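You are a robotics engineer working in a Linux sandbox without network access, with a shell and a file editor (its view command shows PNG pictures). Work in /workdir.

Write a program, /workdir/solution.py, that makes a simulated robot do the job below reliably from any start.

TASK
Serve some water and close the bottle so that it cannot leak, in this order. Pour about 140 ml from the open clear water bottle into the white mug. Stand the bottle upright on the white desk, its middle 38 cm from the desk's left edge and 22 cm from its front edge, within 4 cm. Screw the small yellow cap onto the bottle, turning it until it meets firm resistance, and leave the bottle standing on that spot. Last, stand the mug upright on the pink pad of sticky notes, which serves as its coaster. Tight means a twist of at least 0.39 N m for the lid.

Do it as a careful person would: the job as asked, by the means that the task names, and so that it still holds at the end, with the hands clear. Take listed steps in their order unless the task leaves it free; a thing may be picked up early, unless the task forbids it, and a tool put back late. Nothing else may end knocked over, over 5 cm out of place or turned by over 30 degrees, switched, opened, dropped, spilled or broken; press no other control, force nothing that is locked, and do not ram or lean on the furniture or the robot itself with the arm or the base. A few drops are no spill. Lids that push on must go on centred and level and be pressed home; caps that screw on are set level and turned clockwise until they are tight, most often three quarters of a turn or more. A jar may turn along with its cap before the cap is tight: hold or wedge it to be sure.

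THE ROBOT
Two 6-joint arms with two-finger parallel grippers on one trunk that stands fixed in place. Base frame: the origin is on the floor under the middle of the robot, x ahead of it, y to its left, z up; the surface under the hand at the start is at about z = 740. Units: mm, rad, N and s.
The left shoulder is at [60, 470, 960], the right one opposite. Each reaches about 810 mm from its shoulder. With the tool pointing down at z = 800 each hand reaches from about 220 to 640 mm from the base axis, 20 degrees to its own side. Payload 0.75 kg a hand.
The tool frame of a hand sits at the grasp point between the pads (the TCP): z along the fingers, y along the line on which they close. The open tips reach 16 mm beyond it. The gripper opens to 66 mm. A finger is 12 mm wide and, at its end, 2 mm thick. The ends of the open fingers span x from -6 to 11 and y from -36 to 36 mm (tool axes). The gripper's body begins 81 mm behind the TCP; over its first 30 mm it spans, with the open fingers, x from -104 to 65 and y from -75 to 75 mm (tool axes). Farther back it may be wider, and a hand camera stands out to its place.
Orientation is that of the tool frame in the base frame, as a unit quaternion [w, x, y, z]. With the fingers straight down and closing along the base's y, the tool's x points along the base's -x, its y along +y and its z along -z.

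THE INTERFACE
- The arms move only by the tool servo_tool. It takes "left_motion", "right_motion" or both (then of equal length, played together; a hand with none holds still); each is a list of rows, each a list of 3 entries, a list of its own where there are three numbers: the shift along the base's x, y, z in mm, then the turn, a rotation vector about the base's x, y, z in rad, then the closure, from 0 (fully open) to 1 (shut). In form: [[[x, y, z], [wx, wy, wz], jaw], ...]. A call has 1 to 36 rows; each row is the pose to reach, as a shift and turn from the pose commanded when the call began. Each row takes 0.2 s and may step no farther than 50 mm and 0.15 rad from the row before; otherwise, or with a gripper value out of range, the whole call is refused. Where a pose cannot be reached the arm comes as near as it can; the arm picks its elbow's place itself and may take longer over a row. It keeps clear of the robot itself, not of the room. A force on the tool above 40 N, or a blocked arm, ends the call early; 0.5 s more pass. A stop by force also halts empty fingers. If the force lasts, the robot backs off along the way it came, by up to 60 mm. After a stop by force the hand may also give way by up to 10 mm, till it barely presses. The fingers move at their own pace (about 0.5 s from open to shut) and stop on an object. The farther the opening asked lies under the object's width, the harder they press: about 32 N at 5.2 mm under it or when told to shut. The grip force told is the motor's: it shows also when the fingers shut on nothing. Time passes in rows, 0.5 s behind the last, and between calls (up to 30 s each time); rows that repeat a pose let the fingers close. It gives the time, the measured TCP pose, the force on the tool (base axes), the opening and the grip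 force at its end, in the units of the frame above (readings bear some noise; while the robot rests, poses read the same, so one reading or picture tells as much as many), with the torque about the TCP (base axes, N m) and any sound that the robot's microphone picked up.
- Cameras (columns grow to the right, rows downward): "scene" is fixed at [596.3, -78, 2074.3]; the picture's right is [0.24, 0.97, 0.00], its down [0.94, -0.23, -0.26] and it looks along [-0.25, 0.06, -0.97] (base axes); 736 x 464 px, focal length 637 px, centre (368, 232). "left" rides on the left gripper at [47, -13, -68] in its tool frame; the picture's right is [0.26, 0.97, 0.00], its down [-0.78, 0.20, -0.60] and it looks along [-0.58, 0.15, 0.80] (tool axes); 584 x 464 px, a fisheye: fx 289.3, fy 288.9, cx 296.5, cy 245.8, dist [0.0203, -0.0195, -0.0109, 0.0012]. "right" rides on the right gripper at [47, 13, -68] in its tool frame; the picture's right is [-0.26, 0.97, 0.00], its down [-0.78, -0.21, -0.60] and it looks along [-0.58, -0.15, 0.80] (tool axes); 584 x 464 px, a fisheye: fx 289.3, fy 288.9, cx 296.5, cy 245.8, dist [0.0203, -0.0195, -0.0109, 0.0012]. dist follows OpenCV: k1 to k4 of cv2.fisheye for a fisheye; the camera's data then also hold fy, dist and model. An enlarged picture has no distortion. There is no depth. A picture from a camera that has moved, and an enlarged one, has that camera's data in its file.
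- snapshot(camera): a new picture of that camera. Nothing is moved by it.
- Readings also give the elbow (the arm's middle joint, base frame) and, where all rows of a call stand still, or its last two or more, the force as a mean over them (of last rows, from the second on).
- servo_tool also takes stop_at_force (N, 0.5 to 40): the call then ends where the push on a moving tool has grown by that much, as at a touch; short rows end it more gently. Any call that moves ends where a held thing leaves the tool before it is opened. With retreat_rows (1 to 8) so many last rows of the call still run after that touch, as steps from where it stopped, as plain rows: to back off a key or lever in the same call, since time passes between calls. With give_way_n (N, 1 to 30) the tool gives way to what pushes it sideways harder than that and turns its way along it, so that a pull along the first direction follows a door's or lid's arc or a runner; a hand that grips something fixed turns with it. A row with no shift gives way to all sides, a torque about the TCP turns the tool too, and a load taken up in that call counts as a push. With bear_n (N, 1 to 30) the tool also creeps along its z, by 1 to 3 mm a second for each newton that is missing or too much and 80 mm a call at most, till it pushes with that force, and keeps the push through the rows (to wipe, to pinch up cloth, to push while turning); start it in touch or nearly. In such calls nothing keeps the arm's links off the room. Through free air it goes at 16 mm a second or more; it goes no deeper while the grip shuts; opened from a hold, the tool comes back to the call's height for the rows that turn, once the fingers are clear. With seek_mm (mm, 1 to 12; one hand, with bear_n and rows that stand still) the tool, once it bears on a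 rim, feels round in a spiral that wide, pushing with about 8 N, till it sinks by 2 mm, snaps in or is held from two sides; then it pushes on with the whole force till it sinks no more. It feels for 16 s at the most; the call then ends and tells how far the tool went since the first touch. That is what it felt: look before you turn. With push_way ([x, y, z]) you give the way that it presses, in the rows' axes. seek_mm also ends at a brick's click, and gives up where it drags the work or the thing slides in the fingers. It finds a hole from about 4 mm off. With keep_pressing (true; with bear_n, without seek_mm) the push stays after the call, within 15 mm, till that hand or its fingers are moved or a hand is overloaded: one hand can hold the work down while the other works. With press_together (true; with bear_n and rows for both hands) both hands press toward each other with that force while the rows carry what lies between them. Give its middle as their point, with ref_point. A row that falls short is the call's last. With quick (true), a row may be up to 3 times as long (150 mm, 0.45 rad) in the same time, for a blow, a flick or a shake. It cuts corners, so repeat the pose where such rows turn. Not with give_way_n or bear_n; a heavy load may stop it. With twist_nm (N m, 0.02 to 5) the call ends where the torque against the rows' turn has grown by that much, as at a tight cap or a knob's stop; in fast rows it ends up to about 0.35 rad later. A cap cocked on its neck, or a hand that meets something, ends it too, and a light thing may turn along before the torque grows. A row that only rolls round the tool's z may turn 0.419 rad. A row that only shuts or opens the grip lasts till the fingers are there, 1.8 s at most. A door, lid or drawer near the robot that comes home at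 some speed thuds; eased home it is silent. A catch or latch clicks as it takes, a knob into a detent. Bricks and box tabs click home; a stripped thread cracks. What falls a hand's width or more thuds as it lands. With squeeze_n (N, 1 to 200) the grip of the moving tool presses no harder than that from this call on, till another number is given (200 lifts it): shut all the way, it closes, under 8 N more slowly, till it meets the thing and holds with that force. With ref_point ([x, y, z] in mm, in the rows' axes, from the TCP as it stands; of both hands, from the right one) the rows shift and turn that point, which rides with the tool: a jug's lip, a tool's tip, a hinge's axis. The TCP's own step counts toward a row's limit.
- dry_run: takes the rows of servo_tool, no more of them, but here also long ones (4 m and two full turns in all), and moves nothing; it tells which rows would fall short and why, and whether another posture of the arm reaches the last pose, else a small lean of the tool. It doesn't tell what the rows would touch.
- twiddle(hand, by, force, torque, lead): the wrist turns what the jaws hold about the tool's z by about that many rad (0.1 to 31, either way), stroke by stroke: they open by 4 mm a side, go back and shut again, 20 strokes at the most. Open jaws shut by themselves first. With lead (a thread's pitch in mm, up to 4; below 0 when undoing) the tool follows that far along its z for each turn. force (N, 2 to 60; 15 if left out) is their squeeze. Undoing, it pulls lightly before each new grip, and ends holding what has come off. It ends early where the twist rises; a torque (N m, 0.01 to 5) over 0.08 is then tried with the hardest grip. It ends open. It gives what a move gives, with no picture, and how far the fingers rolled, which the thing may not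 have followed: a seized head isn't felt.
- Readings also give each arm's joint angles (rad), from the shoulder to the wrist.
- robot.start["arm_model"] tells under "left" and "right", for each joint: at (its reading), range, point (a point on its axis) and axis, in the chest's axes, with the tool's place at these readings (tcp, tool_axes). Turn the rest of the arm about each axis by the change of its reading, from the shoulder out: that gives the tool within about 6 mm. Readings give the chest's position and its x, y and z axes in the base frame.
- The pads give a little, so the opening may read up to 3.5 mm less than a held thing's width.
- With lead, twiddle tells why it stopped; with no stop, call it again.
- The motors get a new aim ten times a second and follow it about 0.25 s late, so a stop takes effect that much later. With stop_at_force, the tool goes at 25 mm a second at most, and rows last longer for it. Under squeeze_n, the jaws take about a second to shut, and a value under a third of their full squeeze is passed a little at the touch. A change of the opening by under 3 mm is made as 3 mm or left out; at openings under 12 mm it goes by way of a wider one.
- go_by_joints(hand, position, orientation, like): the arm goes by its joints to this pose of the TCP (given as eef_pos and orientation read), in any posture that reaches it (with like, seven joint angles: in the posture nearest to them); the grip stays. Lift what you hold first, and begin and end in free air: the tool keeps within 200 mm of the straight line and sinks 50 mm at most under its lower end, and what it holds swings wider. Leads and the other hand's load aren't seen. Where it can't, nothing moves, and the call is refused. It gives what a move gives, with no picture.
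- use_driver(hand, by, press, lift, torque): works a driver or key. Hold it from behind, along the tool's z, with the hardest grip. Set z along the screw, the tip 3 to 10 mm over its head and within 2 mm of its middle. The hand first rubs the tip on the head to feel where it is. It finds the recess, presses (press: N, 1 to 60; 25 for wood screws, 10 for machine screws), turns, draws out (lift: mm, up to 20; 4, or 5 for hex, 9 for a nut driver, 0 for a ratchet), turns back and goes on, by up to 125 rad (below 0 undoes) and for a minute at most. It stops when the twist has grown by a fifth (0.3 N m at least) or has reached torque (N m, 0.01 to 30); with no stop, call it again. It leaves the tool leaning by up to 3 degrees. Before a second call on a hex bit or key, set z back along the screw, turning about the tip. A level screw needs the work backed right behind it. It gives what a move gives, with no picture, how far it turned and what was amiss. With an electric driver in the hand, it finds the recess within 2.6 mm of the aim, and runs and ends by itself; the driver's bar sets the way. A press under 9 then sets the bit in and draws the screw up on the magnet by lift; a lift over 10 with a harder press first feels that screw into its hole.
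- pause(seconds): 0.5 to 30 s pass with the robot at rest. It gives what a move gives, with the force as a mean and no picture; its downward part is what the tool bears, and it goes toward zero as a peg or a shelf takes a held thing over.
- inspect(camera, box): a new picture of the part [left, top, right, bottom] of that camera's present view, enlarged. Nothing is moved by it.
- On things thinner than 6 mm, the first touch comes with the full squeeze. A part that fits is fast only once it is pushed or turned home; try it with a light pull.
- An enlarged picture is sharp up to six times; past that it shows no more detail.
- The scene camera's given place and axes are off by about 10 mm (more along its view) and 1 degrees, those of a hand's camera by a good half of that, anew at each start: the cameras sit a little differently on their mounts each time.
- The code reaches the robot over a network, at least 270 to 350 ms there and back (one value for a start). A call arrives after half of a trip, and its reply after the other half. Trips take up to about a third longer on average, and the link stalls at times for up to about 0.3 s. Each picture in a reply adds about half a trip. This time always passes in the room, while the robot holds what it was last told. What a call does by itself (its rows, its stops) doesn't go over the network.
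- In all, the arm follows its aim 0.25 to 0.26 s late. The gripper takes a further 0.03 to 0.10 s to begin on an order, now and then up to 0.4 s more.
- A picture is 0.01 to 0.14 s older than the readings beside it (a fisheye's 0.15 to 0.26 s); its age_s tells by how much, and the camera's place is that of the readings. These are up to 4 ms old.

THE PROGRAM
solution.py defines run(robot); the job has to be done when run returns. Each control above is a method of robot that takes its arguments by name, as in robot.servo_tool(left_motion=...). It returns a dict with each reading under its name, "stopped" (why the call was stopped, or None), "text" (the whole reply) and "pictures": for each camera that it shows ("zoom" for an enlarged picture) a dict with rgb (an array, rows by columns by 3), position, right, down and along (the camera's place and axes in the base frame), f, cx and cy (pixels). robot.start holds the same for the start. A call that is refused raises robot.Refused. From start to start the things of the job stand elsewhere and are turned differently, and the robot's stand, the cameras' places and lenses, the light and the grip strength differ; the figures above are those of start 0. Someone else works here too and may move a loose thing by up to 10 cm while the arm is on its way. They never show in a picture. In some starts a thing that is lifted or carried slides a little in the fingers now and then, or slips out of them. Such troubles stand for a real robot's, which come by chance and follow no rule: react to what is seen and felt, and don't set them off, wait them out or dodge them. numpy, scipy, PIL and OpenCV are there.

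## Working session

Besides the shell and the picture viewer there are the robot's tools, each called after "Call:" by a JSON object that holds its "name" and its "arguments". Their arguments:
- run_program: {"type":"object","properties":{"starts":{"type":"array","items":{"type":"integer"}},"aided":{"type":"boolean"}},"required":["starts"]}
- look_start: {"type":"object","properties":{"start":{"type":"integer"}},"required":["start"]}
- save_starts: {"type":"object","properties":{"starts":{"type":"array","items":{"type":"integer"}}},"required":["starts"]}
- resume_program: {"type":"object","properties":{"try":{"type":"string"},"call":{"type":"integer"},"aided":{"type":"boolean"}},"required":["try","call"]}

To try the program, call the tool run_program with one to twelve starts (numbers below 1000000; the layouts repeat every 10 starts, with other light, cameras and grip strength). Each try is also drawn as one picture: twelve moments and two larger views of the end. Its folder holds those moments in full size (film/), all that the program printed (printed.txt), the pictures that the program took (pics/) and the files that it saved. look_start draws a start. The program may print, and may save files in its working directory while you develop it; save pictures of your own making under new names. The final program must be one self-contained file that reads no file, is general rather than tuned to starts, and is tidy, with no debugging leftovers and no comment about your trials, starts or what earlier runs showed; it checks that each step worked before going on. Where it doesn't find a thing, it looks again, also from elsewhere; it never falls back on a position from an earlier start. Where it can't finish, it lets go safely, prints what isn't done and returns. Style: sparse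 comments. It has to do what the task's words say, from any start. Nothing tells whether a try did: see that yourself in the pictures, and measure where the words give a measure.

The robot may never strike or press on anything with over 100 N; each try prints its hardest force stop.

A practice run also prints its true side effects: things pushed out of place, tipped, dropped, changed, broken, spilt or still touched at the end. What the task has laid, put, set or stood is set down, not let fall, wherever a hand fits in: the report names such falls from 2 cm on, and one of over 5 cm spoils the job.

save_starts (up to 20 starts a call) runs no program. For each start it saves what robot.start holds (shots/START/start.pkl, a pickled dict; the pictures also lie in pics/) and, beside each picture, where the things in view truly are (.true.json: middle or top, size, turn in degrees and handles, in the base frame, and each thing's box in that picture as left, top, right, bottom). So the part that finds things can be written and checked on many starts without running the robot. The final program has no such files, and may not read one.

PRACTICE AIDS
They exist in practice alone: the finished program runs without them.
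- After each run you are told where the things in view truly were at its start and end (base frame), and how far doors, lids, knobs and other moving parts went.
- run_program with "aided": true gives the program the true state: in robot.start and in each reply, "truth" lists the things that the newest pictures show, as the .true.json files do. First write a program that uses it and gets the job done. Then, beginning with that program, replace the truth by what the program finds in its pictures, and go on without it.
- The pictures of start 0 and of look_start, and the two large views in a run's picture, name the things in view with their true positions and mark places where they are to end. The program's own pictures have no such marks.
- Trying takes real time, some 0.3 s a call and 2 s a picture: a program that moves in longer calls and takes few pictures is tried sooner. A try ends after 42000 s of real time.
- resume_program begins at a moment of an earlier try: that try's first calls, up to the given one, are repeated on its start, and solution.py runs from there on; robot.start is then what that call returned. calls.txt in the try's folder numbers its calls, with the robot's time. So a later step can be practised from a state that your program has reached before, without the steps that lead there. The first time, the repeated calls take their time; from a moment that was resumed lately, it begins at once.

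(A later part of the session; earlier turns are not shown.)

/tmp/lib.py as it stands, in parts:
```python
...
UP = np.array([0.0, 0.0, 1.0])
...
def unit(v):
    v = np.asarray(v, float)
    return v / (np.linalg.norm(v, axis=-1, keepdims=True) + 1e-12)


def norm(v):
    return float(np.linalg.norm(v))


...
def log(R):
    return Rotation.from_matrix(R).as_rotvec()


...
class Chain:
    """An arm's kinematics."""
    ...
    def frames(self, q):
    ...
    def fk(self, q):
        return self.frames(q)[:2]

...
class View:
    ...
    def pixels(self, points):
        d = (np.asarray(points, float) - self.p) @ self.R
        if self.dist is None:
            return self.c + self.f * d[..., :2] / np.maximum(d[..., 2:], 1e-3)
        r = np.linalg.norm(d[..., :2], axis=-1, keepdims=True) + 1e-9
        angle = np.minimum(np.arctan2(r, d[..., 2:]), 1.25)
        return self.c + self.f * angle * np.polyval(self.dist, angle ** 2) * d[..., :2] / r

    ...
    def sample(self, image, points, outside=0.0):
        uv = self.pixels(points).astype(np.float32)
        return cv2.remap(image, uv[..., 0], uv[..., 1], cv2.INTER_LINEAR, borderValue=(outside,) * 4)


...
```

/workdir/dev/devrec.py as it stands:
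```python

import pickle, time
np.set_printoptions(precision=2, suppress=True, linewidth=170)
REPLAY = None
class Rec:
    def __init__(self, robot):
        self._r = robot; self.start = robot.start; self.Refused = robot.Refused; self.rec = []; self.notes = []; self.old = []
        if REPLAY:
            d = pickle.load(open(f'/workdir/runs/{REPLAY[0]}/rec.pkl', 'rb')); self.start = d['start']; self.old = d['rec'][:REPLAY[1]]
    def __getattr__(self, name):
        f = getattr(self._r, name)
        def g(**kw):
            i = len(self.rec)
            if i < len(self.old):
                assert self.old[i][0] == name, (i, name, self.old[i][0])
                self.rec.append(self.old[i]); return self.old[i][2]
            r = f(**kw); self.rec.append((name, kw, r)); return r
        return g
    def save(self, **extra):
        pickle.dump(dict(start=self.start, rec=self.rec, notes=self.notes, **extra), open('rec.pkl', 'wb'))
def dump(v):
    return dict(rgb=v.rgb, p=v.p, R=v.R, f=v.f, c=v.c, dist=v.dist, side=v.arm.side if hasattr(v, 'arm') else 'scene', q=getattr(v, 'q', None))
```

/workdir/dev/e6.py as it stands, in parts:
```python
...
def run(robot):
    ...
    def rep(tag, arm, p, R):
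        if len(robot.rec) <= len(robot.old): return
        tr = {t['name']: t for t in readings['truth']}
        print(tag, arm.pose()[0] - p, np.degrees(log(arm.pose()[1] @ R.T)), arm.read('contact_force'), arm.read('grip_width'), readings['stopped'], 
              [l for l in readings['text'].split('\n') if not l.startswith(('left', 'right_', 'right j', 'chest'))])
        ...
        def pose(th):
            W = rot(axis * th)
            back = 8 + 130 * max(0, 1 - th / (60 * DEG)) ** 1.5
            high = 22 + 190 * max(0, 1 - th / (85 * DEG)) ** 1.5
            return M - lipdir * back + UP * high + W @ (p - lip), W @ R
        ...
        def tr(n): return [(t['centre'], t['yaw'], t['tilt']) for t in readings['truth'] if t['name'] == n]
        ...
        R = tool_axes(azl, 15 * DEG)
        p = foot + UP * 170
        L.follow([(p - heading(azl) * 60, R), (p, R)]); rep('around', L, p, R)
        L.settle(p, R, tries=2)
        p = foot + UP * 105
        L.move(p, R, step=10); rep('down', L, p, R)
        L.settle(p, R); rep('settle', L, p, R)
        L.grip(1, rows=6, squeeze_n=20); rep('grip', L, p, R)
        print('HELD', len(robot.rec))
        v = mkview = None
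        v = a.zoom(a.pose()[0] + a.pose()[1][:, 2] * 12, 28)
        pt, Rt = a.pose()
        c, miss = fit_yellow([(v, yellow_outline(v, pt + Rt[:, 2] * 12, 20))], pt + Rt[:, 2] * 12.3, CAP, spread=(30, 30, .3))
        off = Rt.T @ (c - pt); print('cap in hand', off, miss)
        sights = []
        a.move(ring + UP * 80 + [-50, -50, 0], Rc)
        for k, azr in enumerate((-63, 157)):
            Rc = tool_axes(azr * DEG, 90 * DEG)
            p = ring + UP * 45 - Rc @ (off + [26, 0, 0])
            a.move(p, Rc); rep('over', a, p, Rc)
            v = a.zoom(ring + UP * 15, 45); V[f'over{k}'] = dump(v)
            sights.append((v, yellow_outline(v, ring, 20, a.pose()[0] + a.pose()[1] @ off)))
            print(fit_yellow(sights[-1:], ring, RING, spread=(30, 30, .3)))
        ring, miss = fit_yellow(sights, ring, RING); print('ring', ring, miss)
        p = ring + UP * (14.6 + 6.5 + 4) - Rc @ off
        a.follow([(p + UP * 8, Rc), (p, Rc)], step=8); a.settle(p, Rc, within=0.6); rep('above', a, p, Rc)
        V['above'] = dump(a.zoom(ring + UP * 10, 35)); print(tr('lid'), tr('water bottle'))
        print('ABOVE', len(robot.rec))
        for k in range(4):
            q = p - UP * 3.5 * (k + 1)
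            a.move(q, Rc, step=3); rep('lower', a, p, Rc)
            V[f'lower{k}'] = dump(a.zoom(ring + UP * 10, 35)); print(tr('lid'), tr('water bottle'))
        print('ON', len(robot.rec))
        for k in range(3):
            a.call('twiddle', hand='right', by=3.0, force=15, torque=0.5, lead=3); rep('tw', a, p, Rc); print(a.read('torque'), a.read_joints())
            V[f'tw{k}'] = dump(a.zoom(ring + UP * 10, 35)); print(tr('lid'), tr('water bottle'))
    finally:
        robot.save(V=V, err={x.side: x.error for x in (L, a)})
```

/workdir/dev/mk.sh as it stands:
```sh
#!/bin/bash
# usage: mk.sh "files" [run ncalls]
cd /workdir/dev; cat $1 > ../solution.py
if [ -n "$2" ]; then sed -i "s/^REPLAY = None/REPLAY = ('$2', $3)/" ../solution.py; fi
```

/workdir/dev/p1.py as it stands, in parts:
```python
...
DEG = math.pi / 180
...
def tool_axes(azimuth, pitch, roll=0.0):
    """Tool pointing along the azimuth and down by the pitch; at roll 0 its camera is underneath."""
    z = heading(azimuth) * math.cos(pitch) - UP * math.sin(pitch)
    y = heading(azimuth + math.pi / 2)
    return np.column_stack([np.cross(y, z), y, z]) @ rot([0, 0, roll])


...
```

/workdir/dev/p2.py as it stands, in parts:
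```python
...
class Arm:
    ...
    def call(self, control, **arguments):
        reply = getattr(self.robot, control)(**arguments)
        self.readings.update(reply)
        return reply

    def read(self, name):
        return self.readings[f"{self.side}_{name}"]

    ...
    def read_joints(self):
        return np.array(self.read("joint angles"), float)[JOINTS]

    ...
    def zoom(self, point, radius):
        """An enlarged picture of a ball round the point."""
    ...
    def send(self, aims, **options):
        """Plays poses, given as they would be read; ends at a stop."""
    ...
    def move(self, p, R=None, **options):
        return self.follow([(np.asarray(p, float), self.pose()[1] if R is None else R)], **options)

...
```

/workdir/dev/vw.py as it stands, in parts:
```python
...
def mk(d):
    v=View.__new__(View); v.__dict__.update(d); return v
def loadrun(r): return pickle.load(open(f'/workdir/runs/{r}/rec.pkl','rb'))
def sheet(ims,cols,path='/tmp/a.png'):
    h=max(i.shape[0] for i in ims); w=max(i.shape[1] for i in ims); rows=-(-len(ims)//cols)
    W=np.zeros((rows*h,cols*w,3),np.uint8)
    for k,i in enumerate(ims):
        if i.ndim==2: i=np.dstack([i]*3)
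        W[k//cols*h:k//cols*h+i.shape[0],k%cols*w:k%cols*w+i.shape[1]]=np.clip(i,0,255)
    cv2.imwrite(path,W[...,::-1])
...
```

View /tmp/a.png

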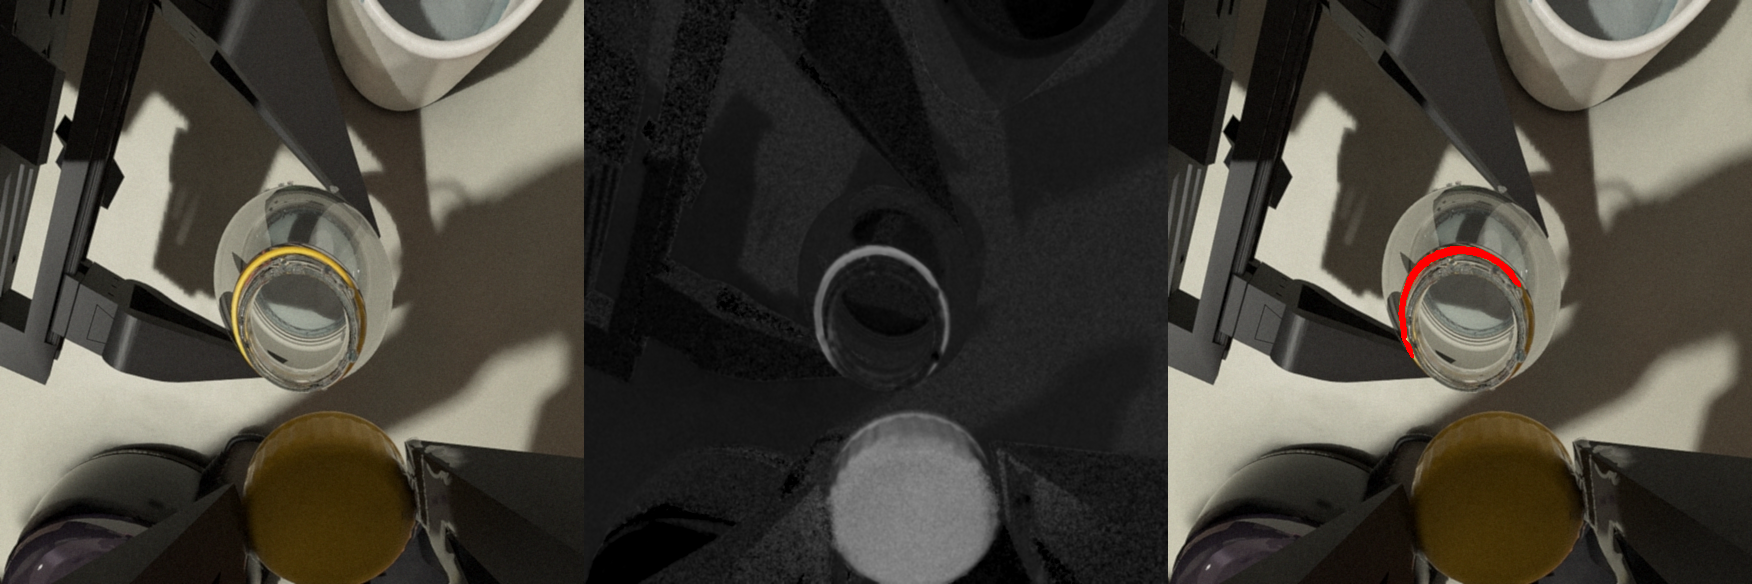

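```bash
cd /workdir; cp dev/p3.py dev/p3old.py; cat > dev/p3.py <<'E'


# ---------------------------------------------------------------- seeing

RING = (15.7, 4.8)  # radius and height of the yellow ring on the bottle's neck
CAP = (15.6, 11.5)
RIM = (37.8, 1.55)  # radius of the mug's rim and half its thickness


def circle(n):
    a = np.arange(n) * 2 * math.pi / n
    return np.column_stack([np.cos(a), np.sin(a), np.zeros(n)])


def grid(*axes):
    return np.stack(np.meshgrid(*axes, indexing="ij"), -1)


def channels(view):
    return cv2.split(cv2.GaussianBlur(view.rgb.astype(np.float32), (0, 0), 0.8))


def yellowness(view):
    r, g, b = channels(view)
    return np.clip((np.minimum(r, g) - b - 0.5 * np.maximum(0.7 * r - g, 0)) / (np.maximum(r, g) + 15), 0.15, 0.55) * 6


def lightness(view):
    return np.log(sum(channels(view)) + 20) * 6


def cylinder_outline(sight, shape, axis=UP):
    """Points on the outline of a cylinder seen along the sight, and the way out from each."""
    out = circle(48) @ Rotation.align_vectors([axis], [UP])[0].as_matrix().T
    away = np.sign(sight @ axis) * (out @ sight)
    points = out * shape[0] - np.sign(away)[:, None] * axis * shape[1] / 2
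    along = np.cross(axis, out)
    way = unit(np.cross(along, sight))
    return points, way * np.sign(((points * way).sum(1)))[:, None]


def rim_outline(sight):
    out = circle(60)
    way = unit(np.cross(np.cross(UP, out), sight + out * RIM[0]))
    return np.vstack([out * RIM[0] + way * RIM[1] * k for k in (1, -1)]), np.vstack([way, -way])


def locate(views, image, outline, guess, span):
    """Where within the span of the guess the image is most clearly higher inside the outline than outside."""
    images, best, span = [image(v) for v in views], np.array(guess, float), np.array(span, float)
    step = max(1.0, (np.prod(2 * span + 1) / 12000) ** (1 / np.count_nonzero(span)))
    while True:
        places = best + grid(*[np.arange(-(s // step), s // step + 1) * step for s in span]).reshape(-1, 3)
        score = np.zeros(len(places))
        for view, picture in zip(views, images):
            points, way = outline(best - view.p)
            gap = max(0.8, 0.7 * step, 1.3 * norm(best - view.p) / view.f[0])
            inner, outer = (view.sample(picture, places[:, None] + points + way * gap * k, np.nan) for k in (-1, 1))
            rise = np.nan_to_num(np.tanh(inner - outer))
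            score += np.maximum(rise, -0.3 * rise).mean(1) / len(views)
        best = places[score.argmax()]
        if step < 0.25:
            return best, float(score.max())
        span, step = np.minimum(span, 2.1 * step), step / 2.5
E
cat dev/p1.py dev/p2.py dev/p3.py > /tmp/lib.py; cat > /tmp/s.py <<'E'
import sys,time; sys.path.insert(0,'/workdir/dev')
from vw import *
from lib import *
V=loadrun('014_start0')['V']; V2=loadrun('012_start0')['V']
ims=[]
def t(names,image,outline,guess,span,src=V):
    vs=[mk(src[k]) for k in names]; t0=time.time()
    c,s=locate(vs,image,outline,guess,span); print(names,c,round(s,2),round(time.time()-t0,2))
    v=vs[-1]; im=v.rgb.copy()
    for u in v.pixels(c+outline(c-v.p)[0]): cv2.circle(im,tuple(int(round(x)) for x in u),1,(255,0,0),-1)
    ims.append(im)
ring=lambda s:cylinder_outline(s,RING); cap=lambda s:cylinder_outline(s,CAP)
t(['ring0','ring1'],yellowness,ring,[575,-45,940],[25,25,10])
t(['ring0'],yellowness,ring,[575,-45,942.7],[25,25,0])
t(['lring0','lring1'],yellowness,ring,[425,-70,940],[25,25,10])
t(['over0'],yellowness,ring,[425,-75,943.2],[10,10,0])
t(['over1'],yellowness,ring,[425,-75,943.2],[8,8,0],V2)
t(['cap'],yellowness,cap,[300,-140,750.8],[30,30,0])
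t(['cap_held0'],yellowness,cap,[300,-140,750.8],[30,30,0])
t(['cap_held0'],yellowness,cap,[300,-140,750.8],[10,10,10])
t(['mug_empty'],lightness,rim_outline,[450,30,838],[30,30,0])
t(['mug92'],lightness,rim_outline,[450,30,838],[30,30,0])
t(['full0','full1'],lightness,rim_outline,[450,30,838],[30,30,10])
t(['full0'],lightness,rim_outline,[450,30,838],[30,30,10])
sheet(ims,4)
E
python3 /tmp/s.py
```

```text
['ring0', 'ring1'] [570.6  -51.13 942.32] 0.62 0.3
['ring0'] [569.68 -51.16 942.7 ] 0.61 0.02
['lring0', 'lring1'] [421.7  -78.18 942.92] 0.62 0.21
['over0'] [420.56 -81.44 943.2 ] 0.51 0.01
['over1'] [421.16 -81.   943.2 ] 0.42 0.01
['cap'] [ 293.6  -141.16  750.8 ] 0.79 0.03
['cap_held0'] [ 293.8 -142.4  750.8] 0.44 0.03
['cap_held0'] [ 293.84 -139.24  746.52] 0.82 0.08
['mug_empty'] [444.16  30.4  838.  ] 0.96 0.07
['mug92'] [444.    30.16 838.  ] 0.94 0.08
['full0', 'full1'] [443.46  31.99 838.82] 0.69 0.58
['full0'] [444.28  30.82 838.07] 0.79 0.24
```

View /tmp/a.png

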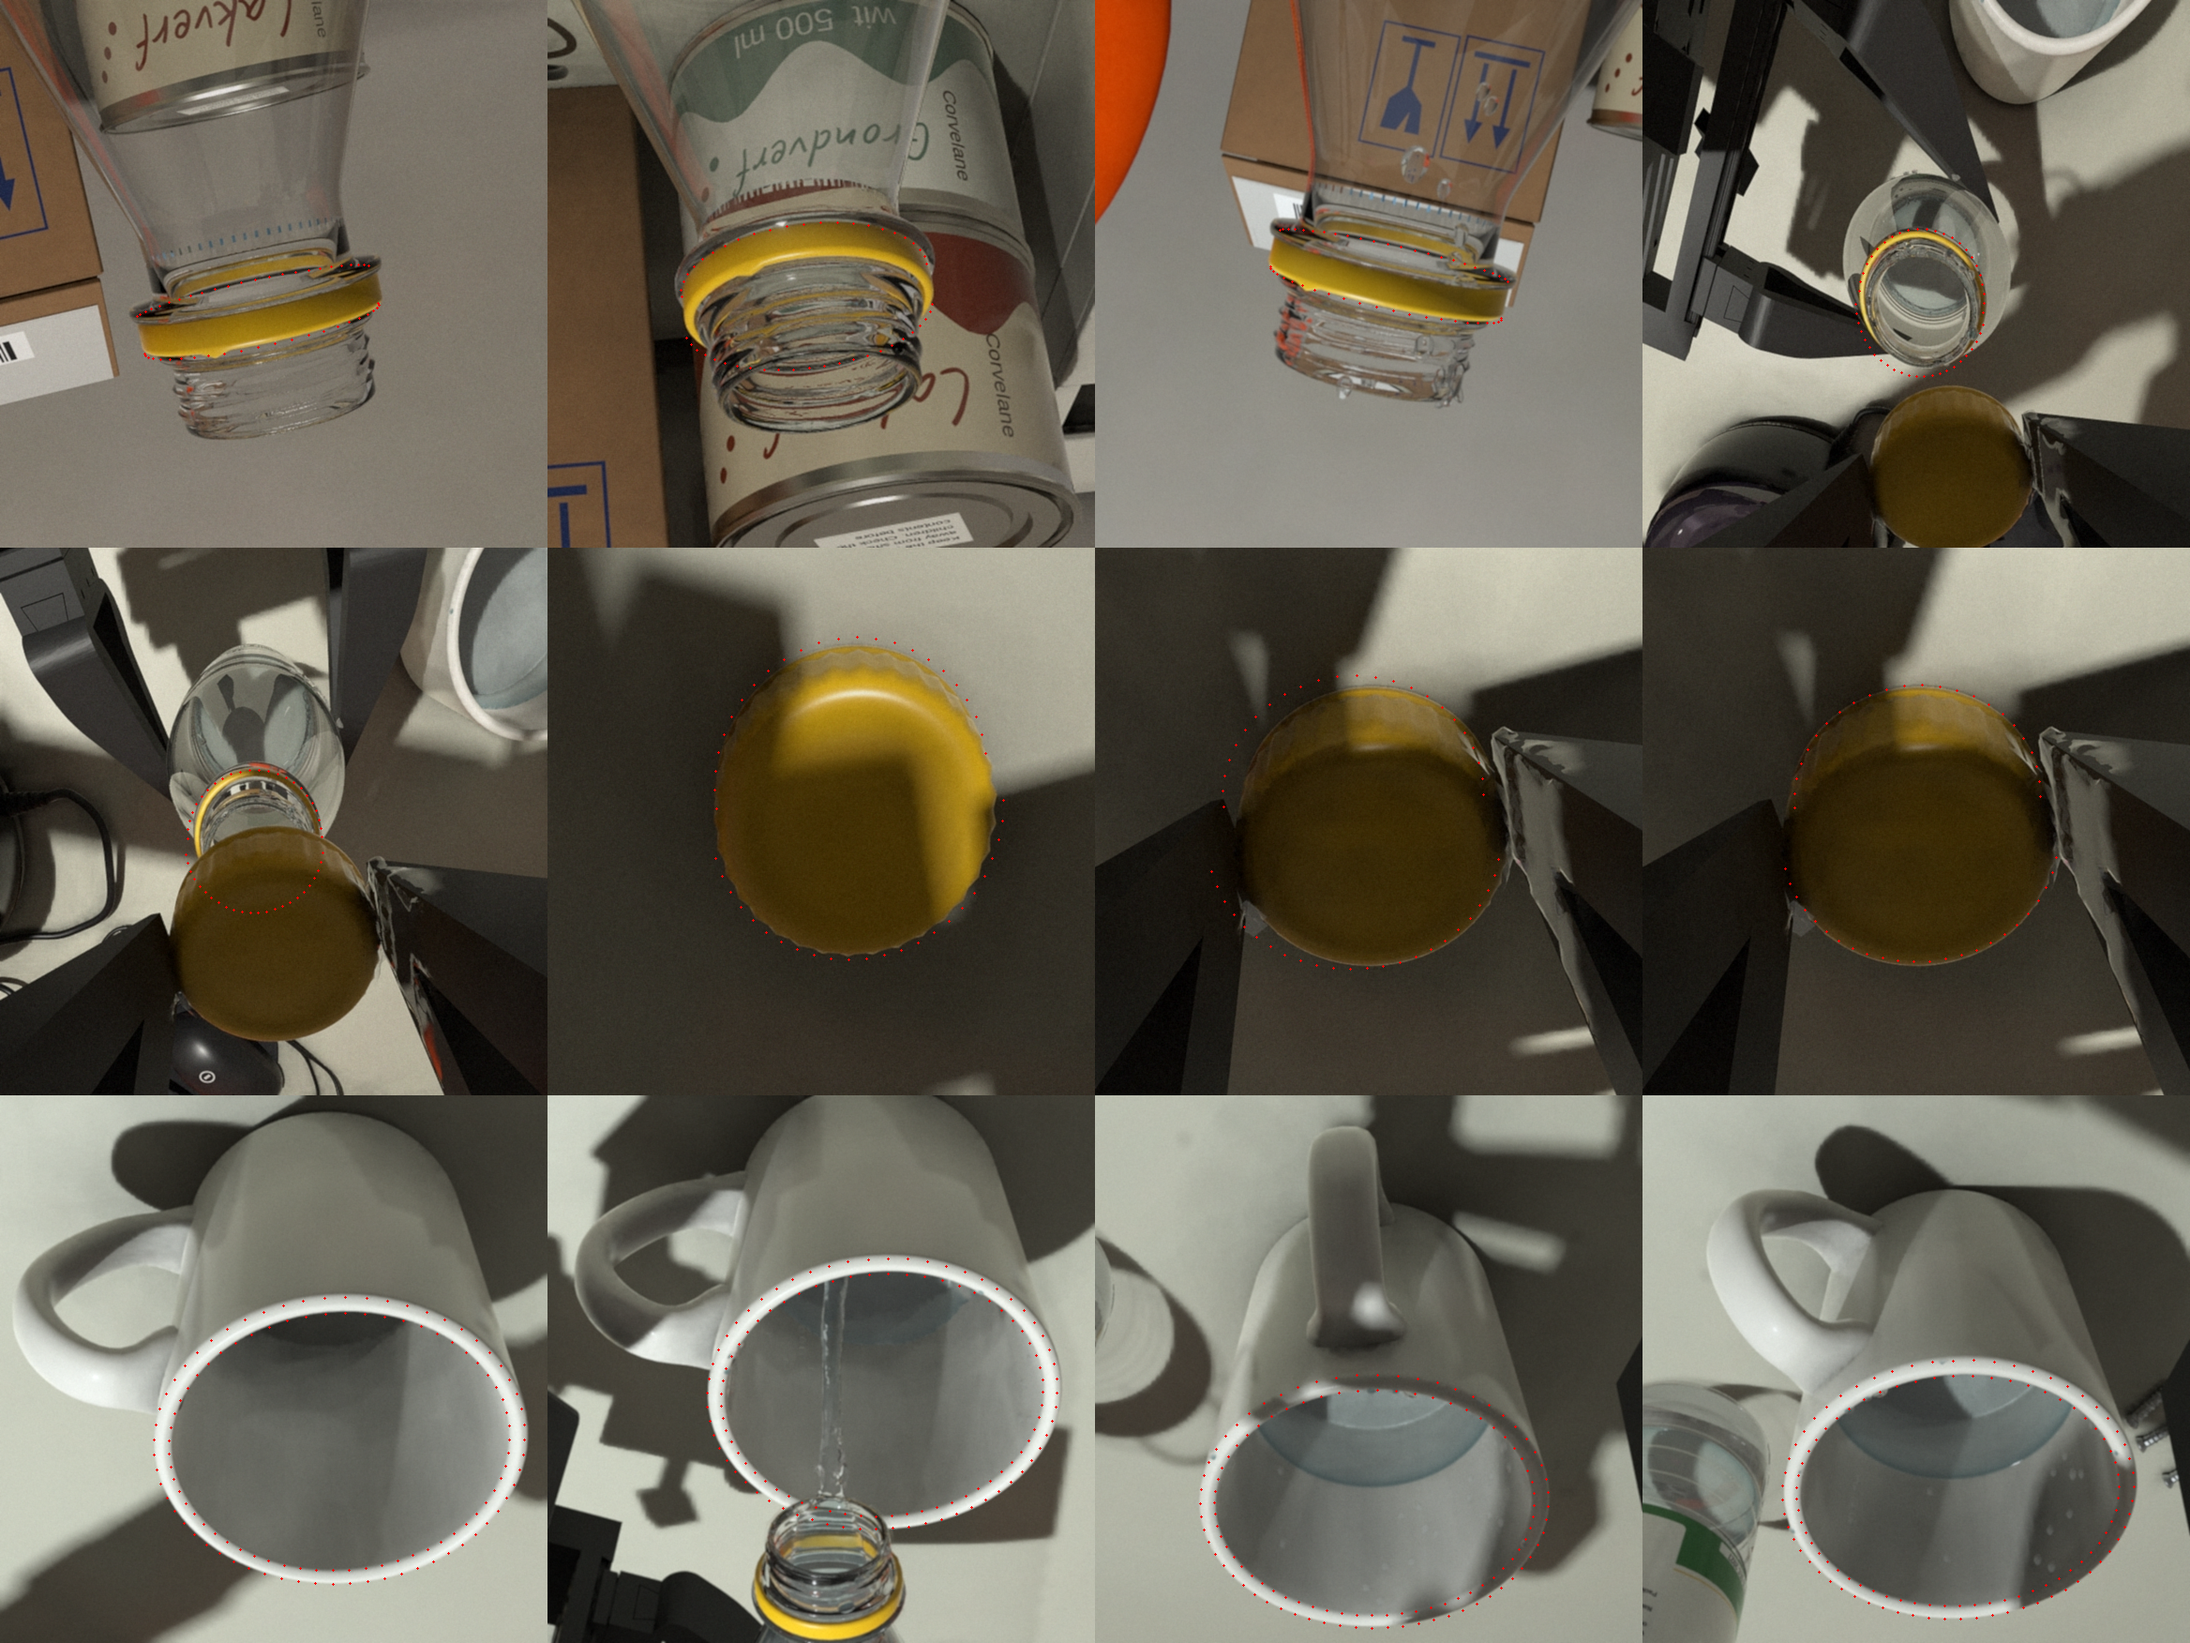

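```bash
cd /workdir; sed -i 's/^CAP = .*/CAP = (15.2, 10.5)/; s/^RING = (15.7, 4.8)/RING = (15.5, 4.6)/' dev/p3.py
python3 - <<'E'
s=open('dev/p3old.py').read().replace('yellowness','yellowness0').replace('RING','RING0').replace('CAP','CAP0')
open('dev/p3o.py','w').write(s)
s=open('dev/e6.py').read()
k=s.index("        print('HELD'")
s=s[:k].replace('RING)','RING0)').replace('CAP,','CAP0,')+s[k:]
i=s.index("        v = mkview = None"); j=s.index("        p = ring + UP * (14.6")
s=s[:i]+"""        pt, Rt = a.pose()
        v = a.zoom(pt + Rt[:, 2] * 12, 28)
        c, sc = locate([v], yellowness, lambda s: cylinder_outline(s, CAP), pt + Rt[:, 2] * 12.3, (8, 8, 0))
        off = Rt.T @ (c - pt); print('cap in hand', off, sc)
        a.move(ring + UP * 80 + [-50, -50, 0], Rc)
        vs = []
        for k, azr in enumerate((-30, 100)):
            Rc = tool_axes(azr * DEG, 90 * DEG)
            p = ring + UP * 40 - Rc @ (off + [10, 0, 0])
            a.move(p, Rc); rep('over', a, p, Rc)
            v = a.zoom(ring + UP * 15, 45); V[f'over{k}'] = dump(v); vs.append(v)
            print(locate([v], yellowness, lambda s: cylinder_outline(s, RING), ring, (8, 8, 0)))
        ring, sc = locate(vs, yellowness, lambda s: cylinder_outline(s, RING), ring, (8, 8, 3)); print('ring', ring, sc)
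"""+s[j:]
open('dev/e6.py','w').write(s)
E
dev/mk.sh "p1.py p2.py p3o.py p3.py devrec.py e6.py" 011_start0 155
```

```text
(no output)
```

Call:
{"name": "resume_program", "arguments": {"try": "runs/011_start0", "call": 155, "aided": true}}

```text
start 0: the program ran to its end; ended at 318 s after 27 calls; force stops 0; side effects: water bottle is still touched; picture: runs/015_start0/film.png
truly, at the start (base frame, mm): water bottle middle [574.0, -49.0, 846.0], turned 119.0 degrees; mug middle [430.0, 32.0, 787.0], turned -179.0 degrees; white desk top top [580.0, -550.0, 740.0], turned -90.0 degrees; sticky notes middle [283.0, 219.0, 745.0], turned 142.0 degrees; wax heater lid middle [346.0, -294.0, 847.0], turned -90.0 degrees; lid middle [300.0, -140.0, 746.0], turned -90.0 degrees; wax heater middle [346.0, -294.0, 783.0], turned -90.0 degrees; heater dial middle [312.0, -382.0, 786.0], turned to 0.0 degrees (shut 0.0, open 240.0); wax heater cord middle [431.0, -308.0, 747.0]
truly, at the end (base frame, mm): 
truly, parts that move: heater dial turns from 0 (shut) to 240 (open) degrees: 0 at the start, 0 to 0 on the way, 0 at the end
rray([-0.68,  0.  , -0.27,  0.34,  1.03,  0.24,  2.01, -0.48,  0.1 , -1.64, -0.84,  1.36])]
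ring [569.2  -51.12 942.72] 0.348599982514572
NEW 114
the left hand can't reach [403.  55. 909.]
the left hand can't reach [400.  44. 888.]
cap [ 293.93 -140.74  750.82] 0.36490830106779115
[{'name': 'lid', 'centre': [300.0, -139.0, 1005.0], 'size': [32.0, 32.0, 13.0], 'yaw': -90.0, 'tilt': 0, 'foot_top_z': [998.0, 1011.0]}] [ 293.93 -140.74  750.82] [ 293.64 -140.71  763.14]
END 144
ring [420.24 -78.18 943.2 ] 0.38409649983091754
HELD 155
cap in hand [ 0.86  1.03 12.31] 0.7862508893013
over [ 0.04 -0.87  0.68] [0.06 0.04 0.11] [-20.3, -21.5, -9.0] 30.6 None ['time: 276.2']
(array([421.24, -80.94, 943.2 ]), 0.4996965825557709)
over [-0.23  0.83  1.47] [ 0.12  0.05 -0.02] [5.2, 5.6, 6.1] 30.6 None ['time: 282.6']
(array([420.08, -79.18, 943.2 ]), 0.497812420129776)
ring [420.4  -79.58 947.8 ] 0.4070710092782974
above [0.09 0.84 6.31] [ 0.6  -0.3   0.08] [-11.5, -12.1, -8.7] 30.6 None ['time: 291.4']
[([427.0, -75.0, 974.0], -50.0, 1)] [([425.0, -79.0, 847.0], 118.0, 0)]
ABOVE 168
lower [ 0.98 -0.41 -6.12] [ 0.02 -0.1  -0.04] [0.6, 1.8, 5.5] 30.6 None ['time: 293.9']
[([428.0, -77.0, 962.0], -50.0, 0)] [([425.0, -79.0, 847.0], 118.0, 0)]
lower [ 0.42  0.78 -5.93] [ 0.08 -0.02 -0.11] [13.8, 15.4, 1.6] 30.6 None ['time: 295.8']
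[([427.0, -76.0, 962.0], -50.0, 0)] [([425.0, -79.0, 847.0], 118.0, 0)]
lower [ 0.42  0.28 -8.05] [ 0.08 -0.02 -0.12] [20.9, 23.5, 7.4] 30.6 None ['time: 297.9']
[([427.0, -76.0, 960.0], -51.0, 0)] [([425.0, -79.0, 847.0], 118.0, 0)]
lower [ 0.37  0.31 -8.13] [ 0.7  -0.53  0.02] [17.6, 21.2, 9.5] 30.6 None ['time: 299.9']
[([427.0, -76.0, 960.0], -51.0, 0)] [([425.0, -79.0, 847.0], 118.0, 0)]
ON 176
tw [-3.82 -7.87 -8.49] [   1.53    1.27 -171.66] [9.8, 10.1, 4.7] 47.7 None ['time: 308.6', 'heard: thud', 'fingers rolled: 3.002', 'strokes: 2']
[-0.1, -0.06, 0.04] [ 0.83  0.61  0.96 -0.02  1.51  2.06]
[] []
tw [ -5.23  -8.26 -12.14] [   1.07    0.98 -171.66] [-2.8, -4.1, -3.7] 0.0 the jaws are shut, and hold nothing ['time: 313.6', 'fingers rolled: 0.0', 'strokes: 0', 'stopped: the jaws are shut, and hold nothing']
[0.29, -0.13, 0.0] [ 0.83  0.61  0.97 -0.01  1.51  2.06]
[] []
tw [ -5.23  -8.26 -12.14] [   1.07    0.98 -171.66] [-3.7, -4.3, -4.5] 0.0 the jaws are shut, and hold nothing ['time: 316.6', 'fingers rolled: 0.0', 'strokes: 0', 'stopped: the jaws are shut, and hold nothing']
[0.31, -0.15, 0.02] [ 0.83  0.61  0.97 -0.01  1.51  2.06]
[] []
```

```bash
cd /workdir; cat dev/p1.py dev/p2.py dev/p3.py > /tmp/lib.py; cat > /tmp/s.py <<'E'
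import sys,time; sys.path.insert(0,'/workdir/dev')
from vw import *
from lib import *
d=loadrun('015_start0'); V=d['V']; print(d['err']['right'][:9]/DEG,d['err']['right'][9:])
ch=Chain(d['start'],'right')
p,R,ax,pts=ch.frames(ch.at); print('j6 axis in tool',R.T@ax[5],R.T@(pts[5]-p))
ring=lambda s:cylinder_outline(s,RING); cap=lambda s:cylinder_outline(s,CAP)
ims=[]
for k in ['cap','cap_held0','cap_held','over0','over1','above','lower0','lower2','lower3']:
    v=mk(V[k]); p,R=ch.fk(v.q+d['err']['right'][:6]); im=v.rgb.copy()
    g=p+R[:,2]*12.3 if k!='cap' else np.array([294,-141,750.8])
    c,s=locate([v],yellowness,cap,g,(5,5,0)); c3,s3=locate([v],yellowness,cap,g,(6,6,8))
    print(k,'tcp',p,'cam',R.T@(v.p-p),'cap',R.T@(c-p),round(s,2),R.T@(c3-p),round(s3,2),end=' ')
    for u in v.pixels(c3+cap(c3-v.p)[0]): cv2.circle(im,tuple(int(round(x)) for x in u),1,(255,0,0),-1)
    if k[:3]!='cap':
        r,s=locate([v],yellowness,ring,[420,-80,943.2],(4,4,0)); print('ring',r,round(s,2),'d',c-r)
        for u in v.pixels(r+ring(r-v.p)[0]): cv2.circle(im,tuple(int(round(x)) for x in u),1,(0,0,255),-1)
    else: print(c,c3)
    ims.append(im)
sheet(ims[1:],4)
E
python3 /tmp/s.py
```

```text
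[-0.68  0.   -0.22  0.85  2.59  0.59  1.2  -0.29  0.06] [-9.85 -5.04  8.13]
j6 axis in tool [ 0. -0.  1.] [  0.07  -0.04 -95.01]
cap tcp [ 299.71 -142.78  822.51] cam [ 39.11   7.13 -58.77] cap [ 1.9   5.94 71.72] 0.91 [ 1.82  5.8  72.28] 0.91 [ 293.44 -141.4   750.8 ] [ 293.6  -141.4   750.24]
cap_held0 tcp [ 294.1  -140.49  763.5 ] cam [ 39.29   7.69 -59.25] cap [ 1.43  1.21 12.29] 0.77 [ 0.78  1.36 14.14] 0.83 [ 292.37 -141.11  751.2 ] [ 292.57 -140.47  749.36]
cap_held tcp [ 294.   -140.41 1021.62] cam [ 39.29   7.62 -60.33] cap [ 0.91  1.09 12.3 ] 0.79 [ 0.28  1.23 13.7 ] 0.83 [ 292.62 -140.7  1009.32] [ 292.82 -140.1  1007.92]
over0 tcp [428.92 -84.56 996.06] cam [ 38.31   7.29 -59.09] cap [ 0.44  0.44 12.3 ] 0.72 [-0.65  0.55 15.14] 0.81 ring [421.16 -81.   943.2 ] 0.5 d [ 7.61 -2.95 40.56]
over1 tcp [419.   -66.42 997.09] cam [ 39.06   7.36 -58.52] cap [ 1.47  0.67 12.3 ] 0.67 [ 0.17  0.88 15.26] 0.86 ring [420.24 -79.16 943.2 ] 0.5 d [-1.64 11.21 41.59]
above tcp [421.18 -77.59 991.91] cam [ 39.08   7.28 -58.84] cap [ 1.15  0.61 12.29] 0.76 [ 0.12  0.81 15.05] 0.87 ring [420.   -79.16 943.2 ] 0.51 d [ 0.85  0.42 36.41]
lower0 tcp [422.48 -78.64 979.49] cam [ 39.24   7.48 -58.83] cap [ 1.64  0.86 12.3 ] 0.71 [ 0.35  1.01 15.42] 0.83 ring [419.84 -79.32 943.2 ] 0.48 d [ 2.12 -1.07 23.99]
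lower2 tcp [421.16 -78.21 977.43] cam [ 39.17   7.18 -58.71] cap [ 1.34  0.48 12.3 ] 0.72 [ 0.4   0.08 15.06] 0.84 ring [420.   -78.84 943.2 ] 0.47 d [ 0.94 -0.75 21.93]
lower3 tcp [421.04 -78.34 976.34] cam [ 39.44   7.04 -59.65] cap [ 1.14  0.2  12.29] 0.79 [ 0.27  0.39 14.21] 0.83 ring [420.52 -79.16 943.2 ] 0.49 d [ 0.63 -0.23 20.84]
```

View /tmp/a.png

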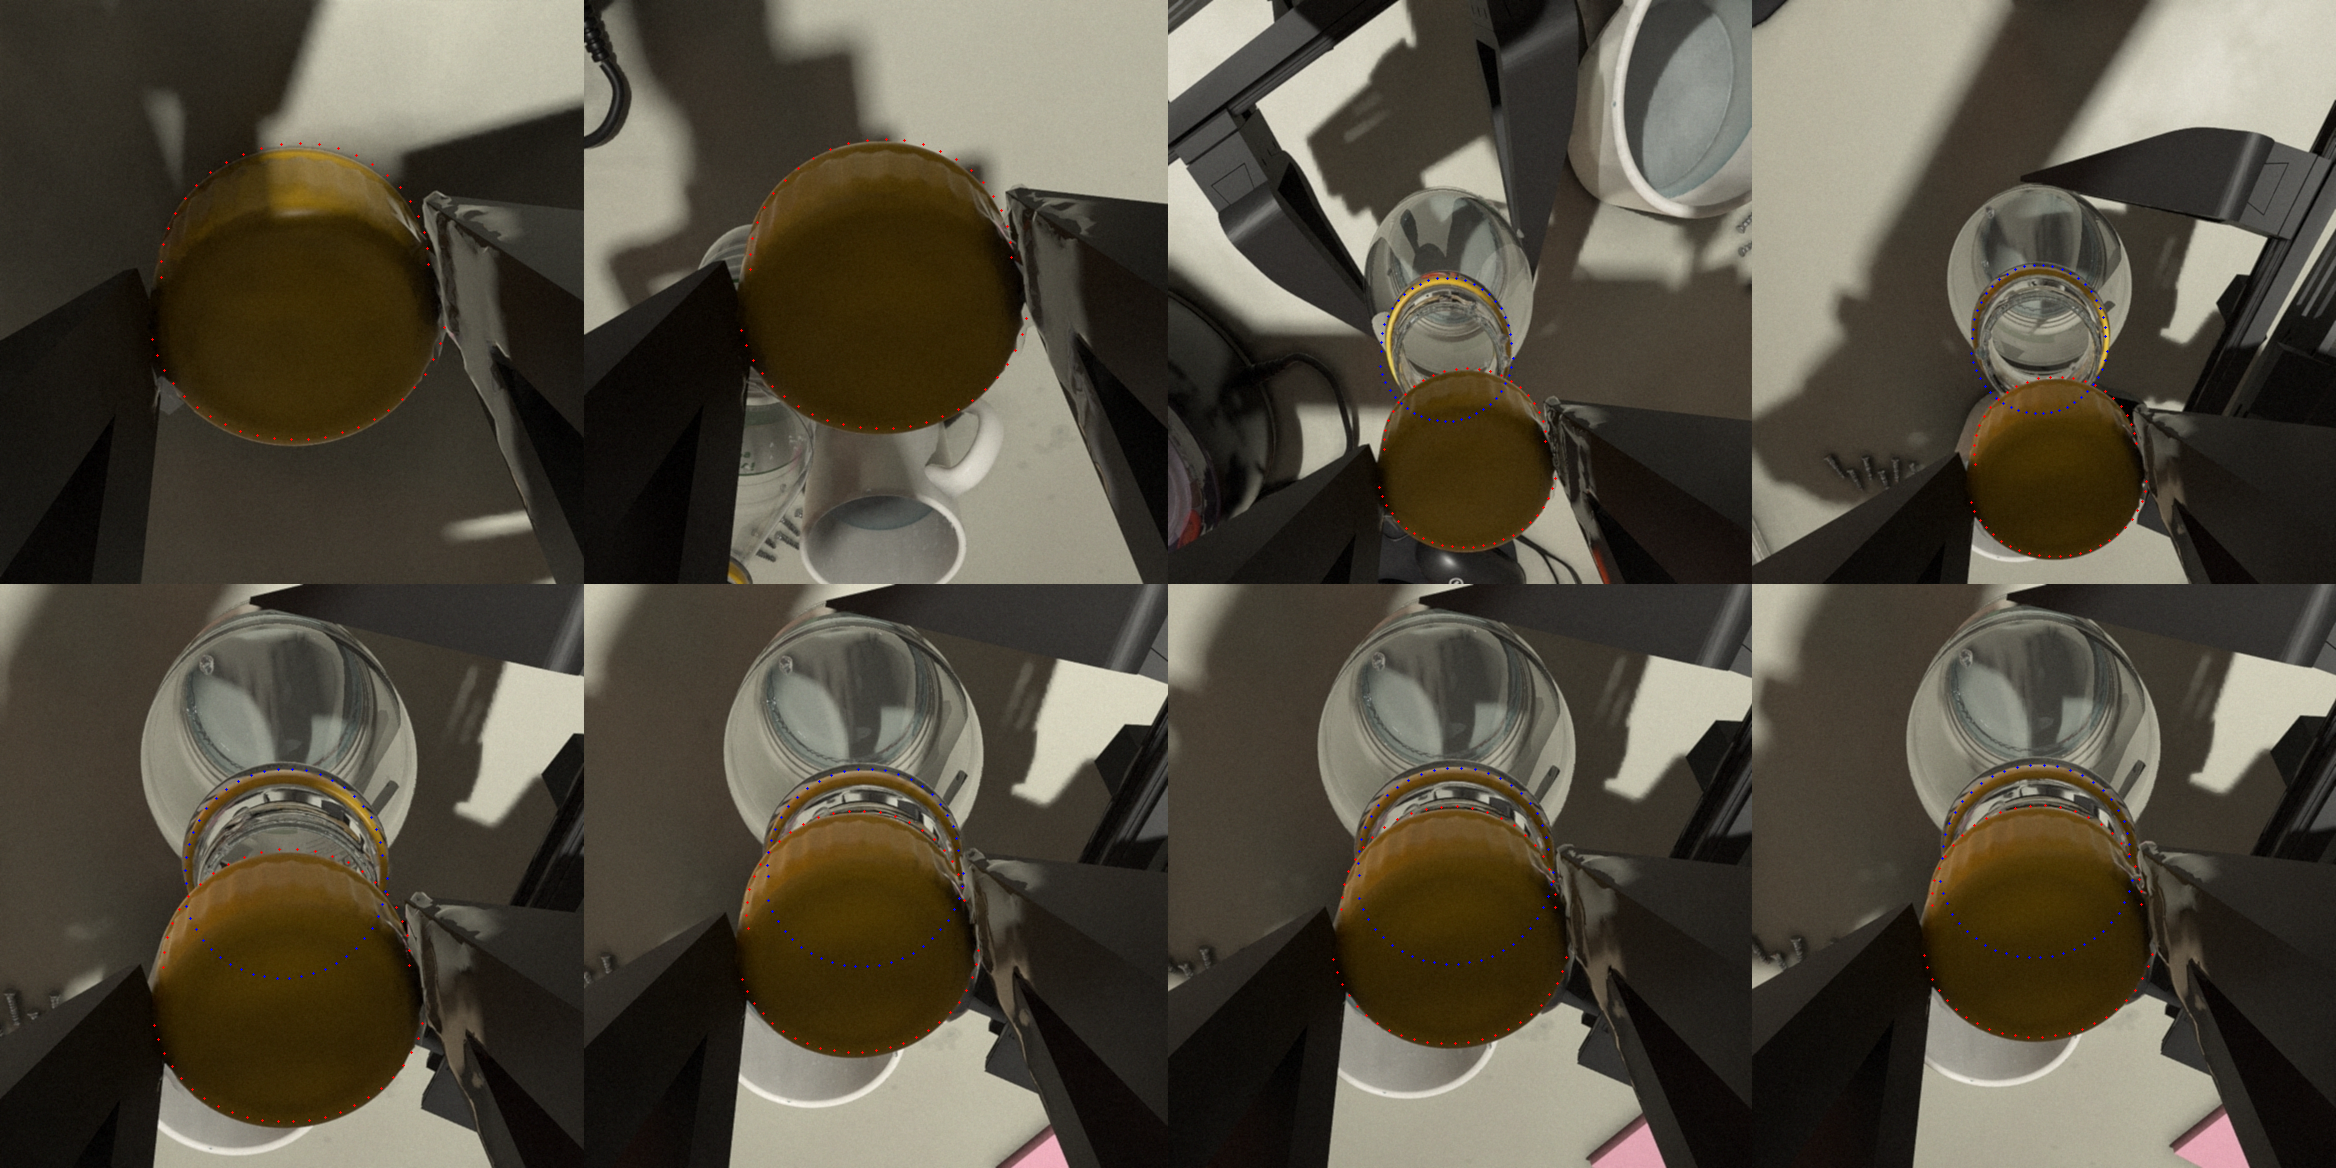

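```bash
cd /workdir; cat dev/jl.py; python3 dev/jl.py 015_start0 156 176
```

```text
import sys,pickle; sys.path.insert(0,'/workdir/dev')
from p1 import *
np.set_printoptions(precision=2, suppress=True, linewidth=190)
d=pickle.load(open(f'/workdir/runs/{sys.argv[1]}/rec.pkl','rb')); lo,hi=int(sys.argv[2]),int(sys.argv[3])
C={s:Chain(d['start'],s) for s in ('left','right')}; aim={}; t0=0
def pose(r,s):
    w,x,y,z=r[s+'_orientation']; return np.array(r[s+'_eef_pos']),Rotation.from_quat([x,y,z,w]).as_matrix()
for s in C: aim[s]=pose(d['start'],s)
for i,(n,k,r) in enumerate(d['rec']):
    s=None
    if n=='go_by_joints':
        s=k['hand']; w,x,y,z=k['orientation']; aim[s]=(np.array(k['position']),Rotation.from_quat([x,y,z,w]).as_matrix())
    elif n=='servo_tool':
        s='left' if 'left_motion' in k else 'right'; row=k[s+'_motion'][-1]; aim[s]=(aim[s][0]+row[0],rot(row[1])@aim[s][1])
        if r['stopped']: aim[s]=pose(r,s)
    if s and lo<=i+1<=hi:
        q=np.array(r[s+'_joint angles'])[JOINTS]; qa=C[s].ik(*aim[s],q)
        print(i+1,n[:5],len(k.get(s+'_motion',[])),round(r['time']-t0,1),'q',np.degrees(q),'lag',None if qa is None else np.degrees(qa-q),'mm',aim[s][0]-pose(r,s)[0],'F',r[s+'_contact_force'],r['stopped'] or '',[l for l in r['text'].split('\n') if not l.startswith(('left','right_','chest','time'))])
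    t0=r.get('time',t0)
157 servo 14 9.9 q [ 48.59  20.51  69.21  -1.2   87.78 -13.01] lag [ 0.08 -0.14 -1.    0.1   0.4   0.17] mm [0.64 2.15 6.27] F [-12.9, -14.2, -7.2]  ["right joints allow a turn about the tool's z of: [3.142, -2.793]"]
158 servo 17 4.3 q [46.93 39.3  42.97 -0.8  95.28 75.4 ] lag [-0.21 -0.28 -0.96  0.16  0.33  0.45] mm [1.64 0.76 7.61] F [-20.3, -21.5, -9.0]  ["right joints allow a turn about the tool's z of: [1.745, -4.363]"]
160 servo 24 6.4 q [ 48.99  41.88  38.1   -0.8   97.57 -52.43] lag [ 0.14 -0.59 -0.23  0.08 -0.09 -0.26] mm [-1.03  1.5   6.99] F [5.2, 5.6, 6.1]  ["right joints allow a turn about the tool's z of: [3.84, -2.094]"]
162 servo 4 2.3 q [ 47.9   38.9   46.18  -0.92  92.7  -53.51] lag [-0.13 -3.01  0.17 -0.15 -0.2  -0.12] mm [-0.25 -2.15 27.61] F [22.3, 25.5, 6.0]  ["right joints allow a turn about the tool's z of: [3.84, -2.094]"]
163 servo 2 1.3 q [ 48.01  38.62  46.52  -0.92  92.59 -53.4 ] lag [ 0.13 -2.55 -0.67 -0.01  0.42  0.26] mm [-1.56 -0.45 27.  ] F [23.0, 23.6, 5.6]  ["right joints allow a turn about the tool's z of: [3.84, -2.094]"]
164 servo 2 1.2 q [ 48.01  38.62  46.52  -0.92  92.82 -53.4 ] lag [ 0.   -1.6  -1.12 -0.01  0.43  0.  ] mm [ 0.53  0.44 20.35] F [-8.4, -8.5, -7.4]  ["right joints allow a turn about the tool's z of: [3.84, -2.094]"]
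165 servo 2 1.3 q [ 48.01  38.5   45.78  -0.97  92.88 -53.4 ] lag [ 0.   -1.48 -0.76  0.05 -0.07  0.  ] mm [ 0.68  1.19 18.3 ] F [-10.0, -10.3, -8.4]  ["right joints allow a turn about the tool's z of: [3.84, -2.094]"]
166 servo 2 1.5 q [ 48.01  38.62  46.81  -0.92  92.42 -53.51] lag [-0.   -0.51 -0.54  0.17  0.13  0.11] mm [0.32 1.03 7.18] F [-14.3, -17.1, -5.8]  ["right joints allow a turn about the tool's z of: [3.84, -2.094]"]
167 servo 2 1.2 q [ 48.01  38.5   45.21  -0.8   93.39 -53.29] lag [ 0.   -1.48 -0.41 -0.12 -0.03  0.15] mm [ 0.3   0.02 16.68] F [-11.5, -12.1, -8.7]  ["right joints allow a turn about the tool's z of: [3.84, -2.094]"]
169 servo 5 2.5 q [ 47.9   38.62  47.38  -0.97  91.5  -53.4 ] lag [-0.13 -0.44 -0.17 -0.09  0.25 -0.24] mm [ 1.03 -1.07  5.51] F [0.6, 1.8, 5.5]  ["right joints allow a turn about the tool's z of: [3.84, -2.094]"]
171 servo 2 1.9 q [ 48.01  38.62  47.38  -0.92  91.5  -53.29] lag [ 0.16 -2.9   0.63  0.19 -0.48  0.19] mm [-2.92  0.1  24.28] F [13.8, 15.4, 1.6]  ["right joints allow a turn about the tool's z of: [3.84, -2.094]"]
173 servo 3 2.1 q [ 48.01  38.39  48.19  -0.92  90.93 -53.29] lag [-0.24 -2.74  0.62  0.19 -0.63 -0.35] mm [-0.04 -1.83 22.88] F [20.9, 23.5, 7.4]  ["right joints allow a turn about the tool's z of: [3.84, -2.094]"]
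175 servo 3 2.0 q [ 48.01  37.7   49.62  -0.92  89.61 -53.29] lag [-0.24 -2.11 -0.05  0.19 -0.02 -0.35] mm [ 0.15 -1.73 19.38] F [17.6, 21.2, 9.5]  ["right joints allow a turn about the tool's z of: [3.84, -2.094]"]
```

```bash
cd /workdir; python3 - <<'E'
s=open('dev/e6.py').read()
i=s.index("        for k in range(3):\n            a.call('twiddle'"); j=s.index("    finally:")
s=s[:i]+"""        a.send([a.aim] * 3, bear_n=5, seek_mm=5); rep('seek', a, p, Rc)
        V['seek'] = dump(a.zoom(ring + UP * 10, 35)); print(tr('lid'), tr('water bottle'))
        print('SEEKED', len(robot.rec))
        for k in range(3):
            a.call('twiddle', hand='right', by=2.5, force=15, torque=0.5, lead=3); rep('tw', a, p, Rc); print(a.read('torque'), a.read_joints())
            V[f'tw{k}'] = dump(a.zoom(ring + UP * 10, 35)); print(tr('lid'), tr('water bottle'))
"""+s[j:]
open('dev/e7.py','w').write(s)
E
dev/mk.sh "p1.py p2.py p3o.py p3.py devrec.py e7.py" 015_start0 176
```

```text
(no output)
```

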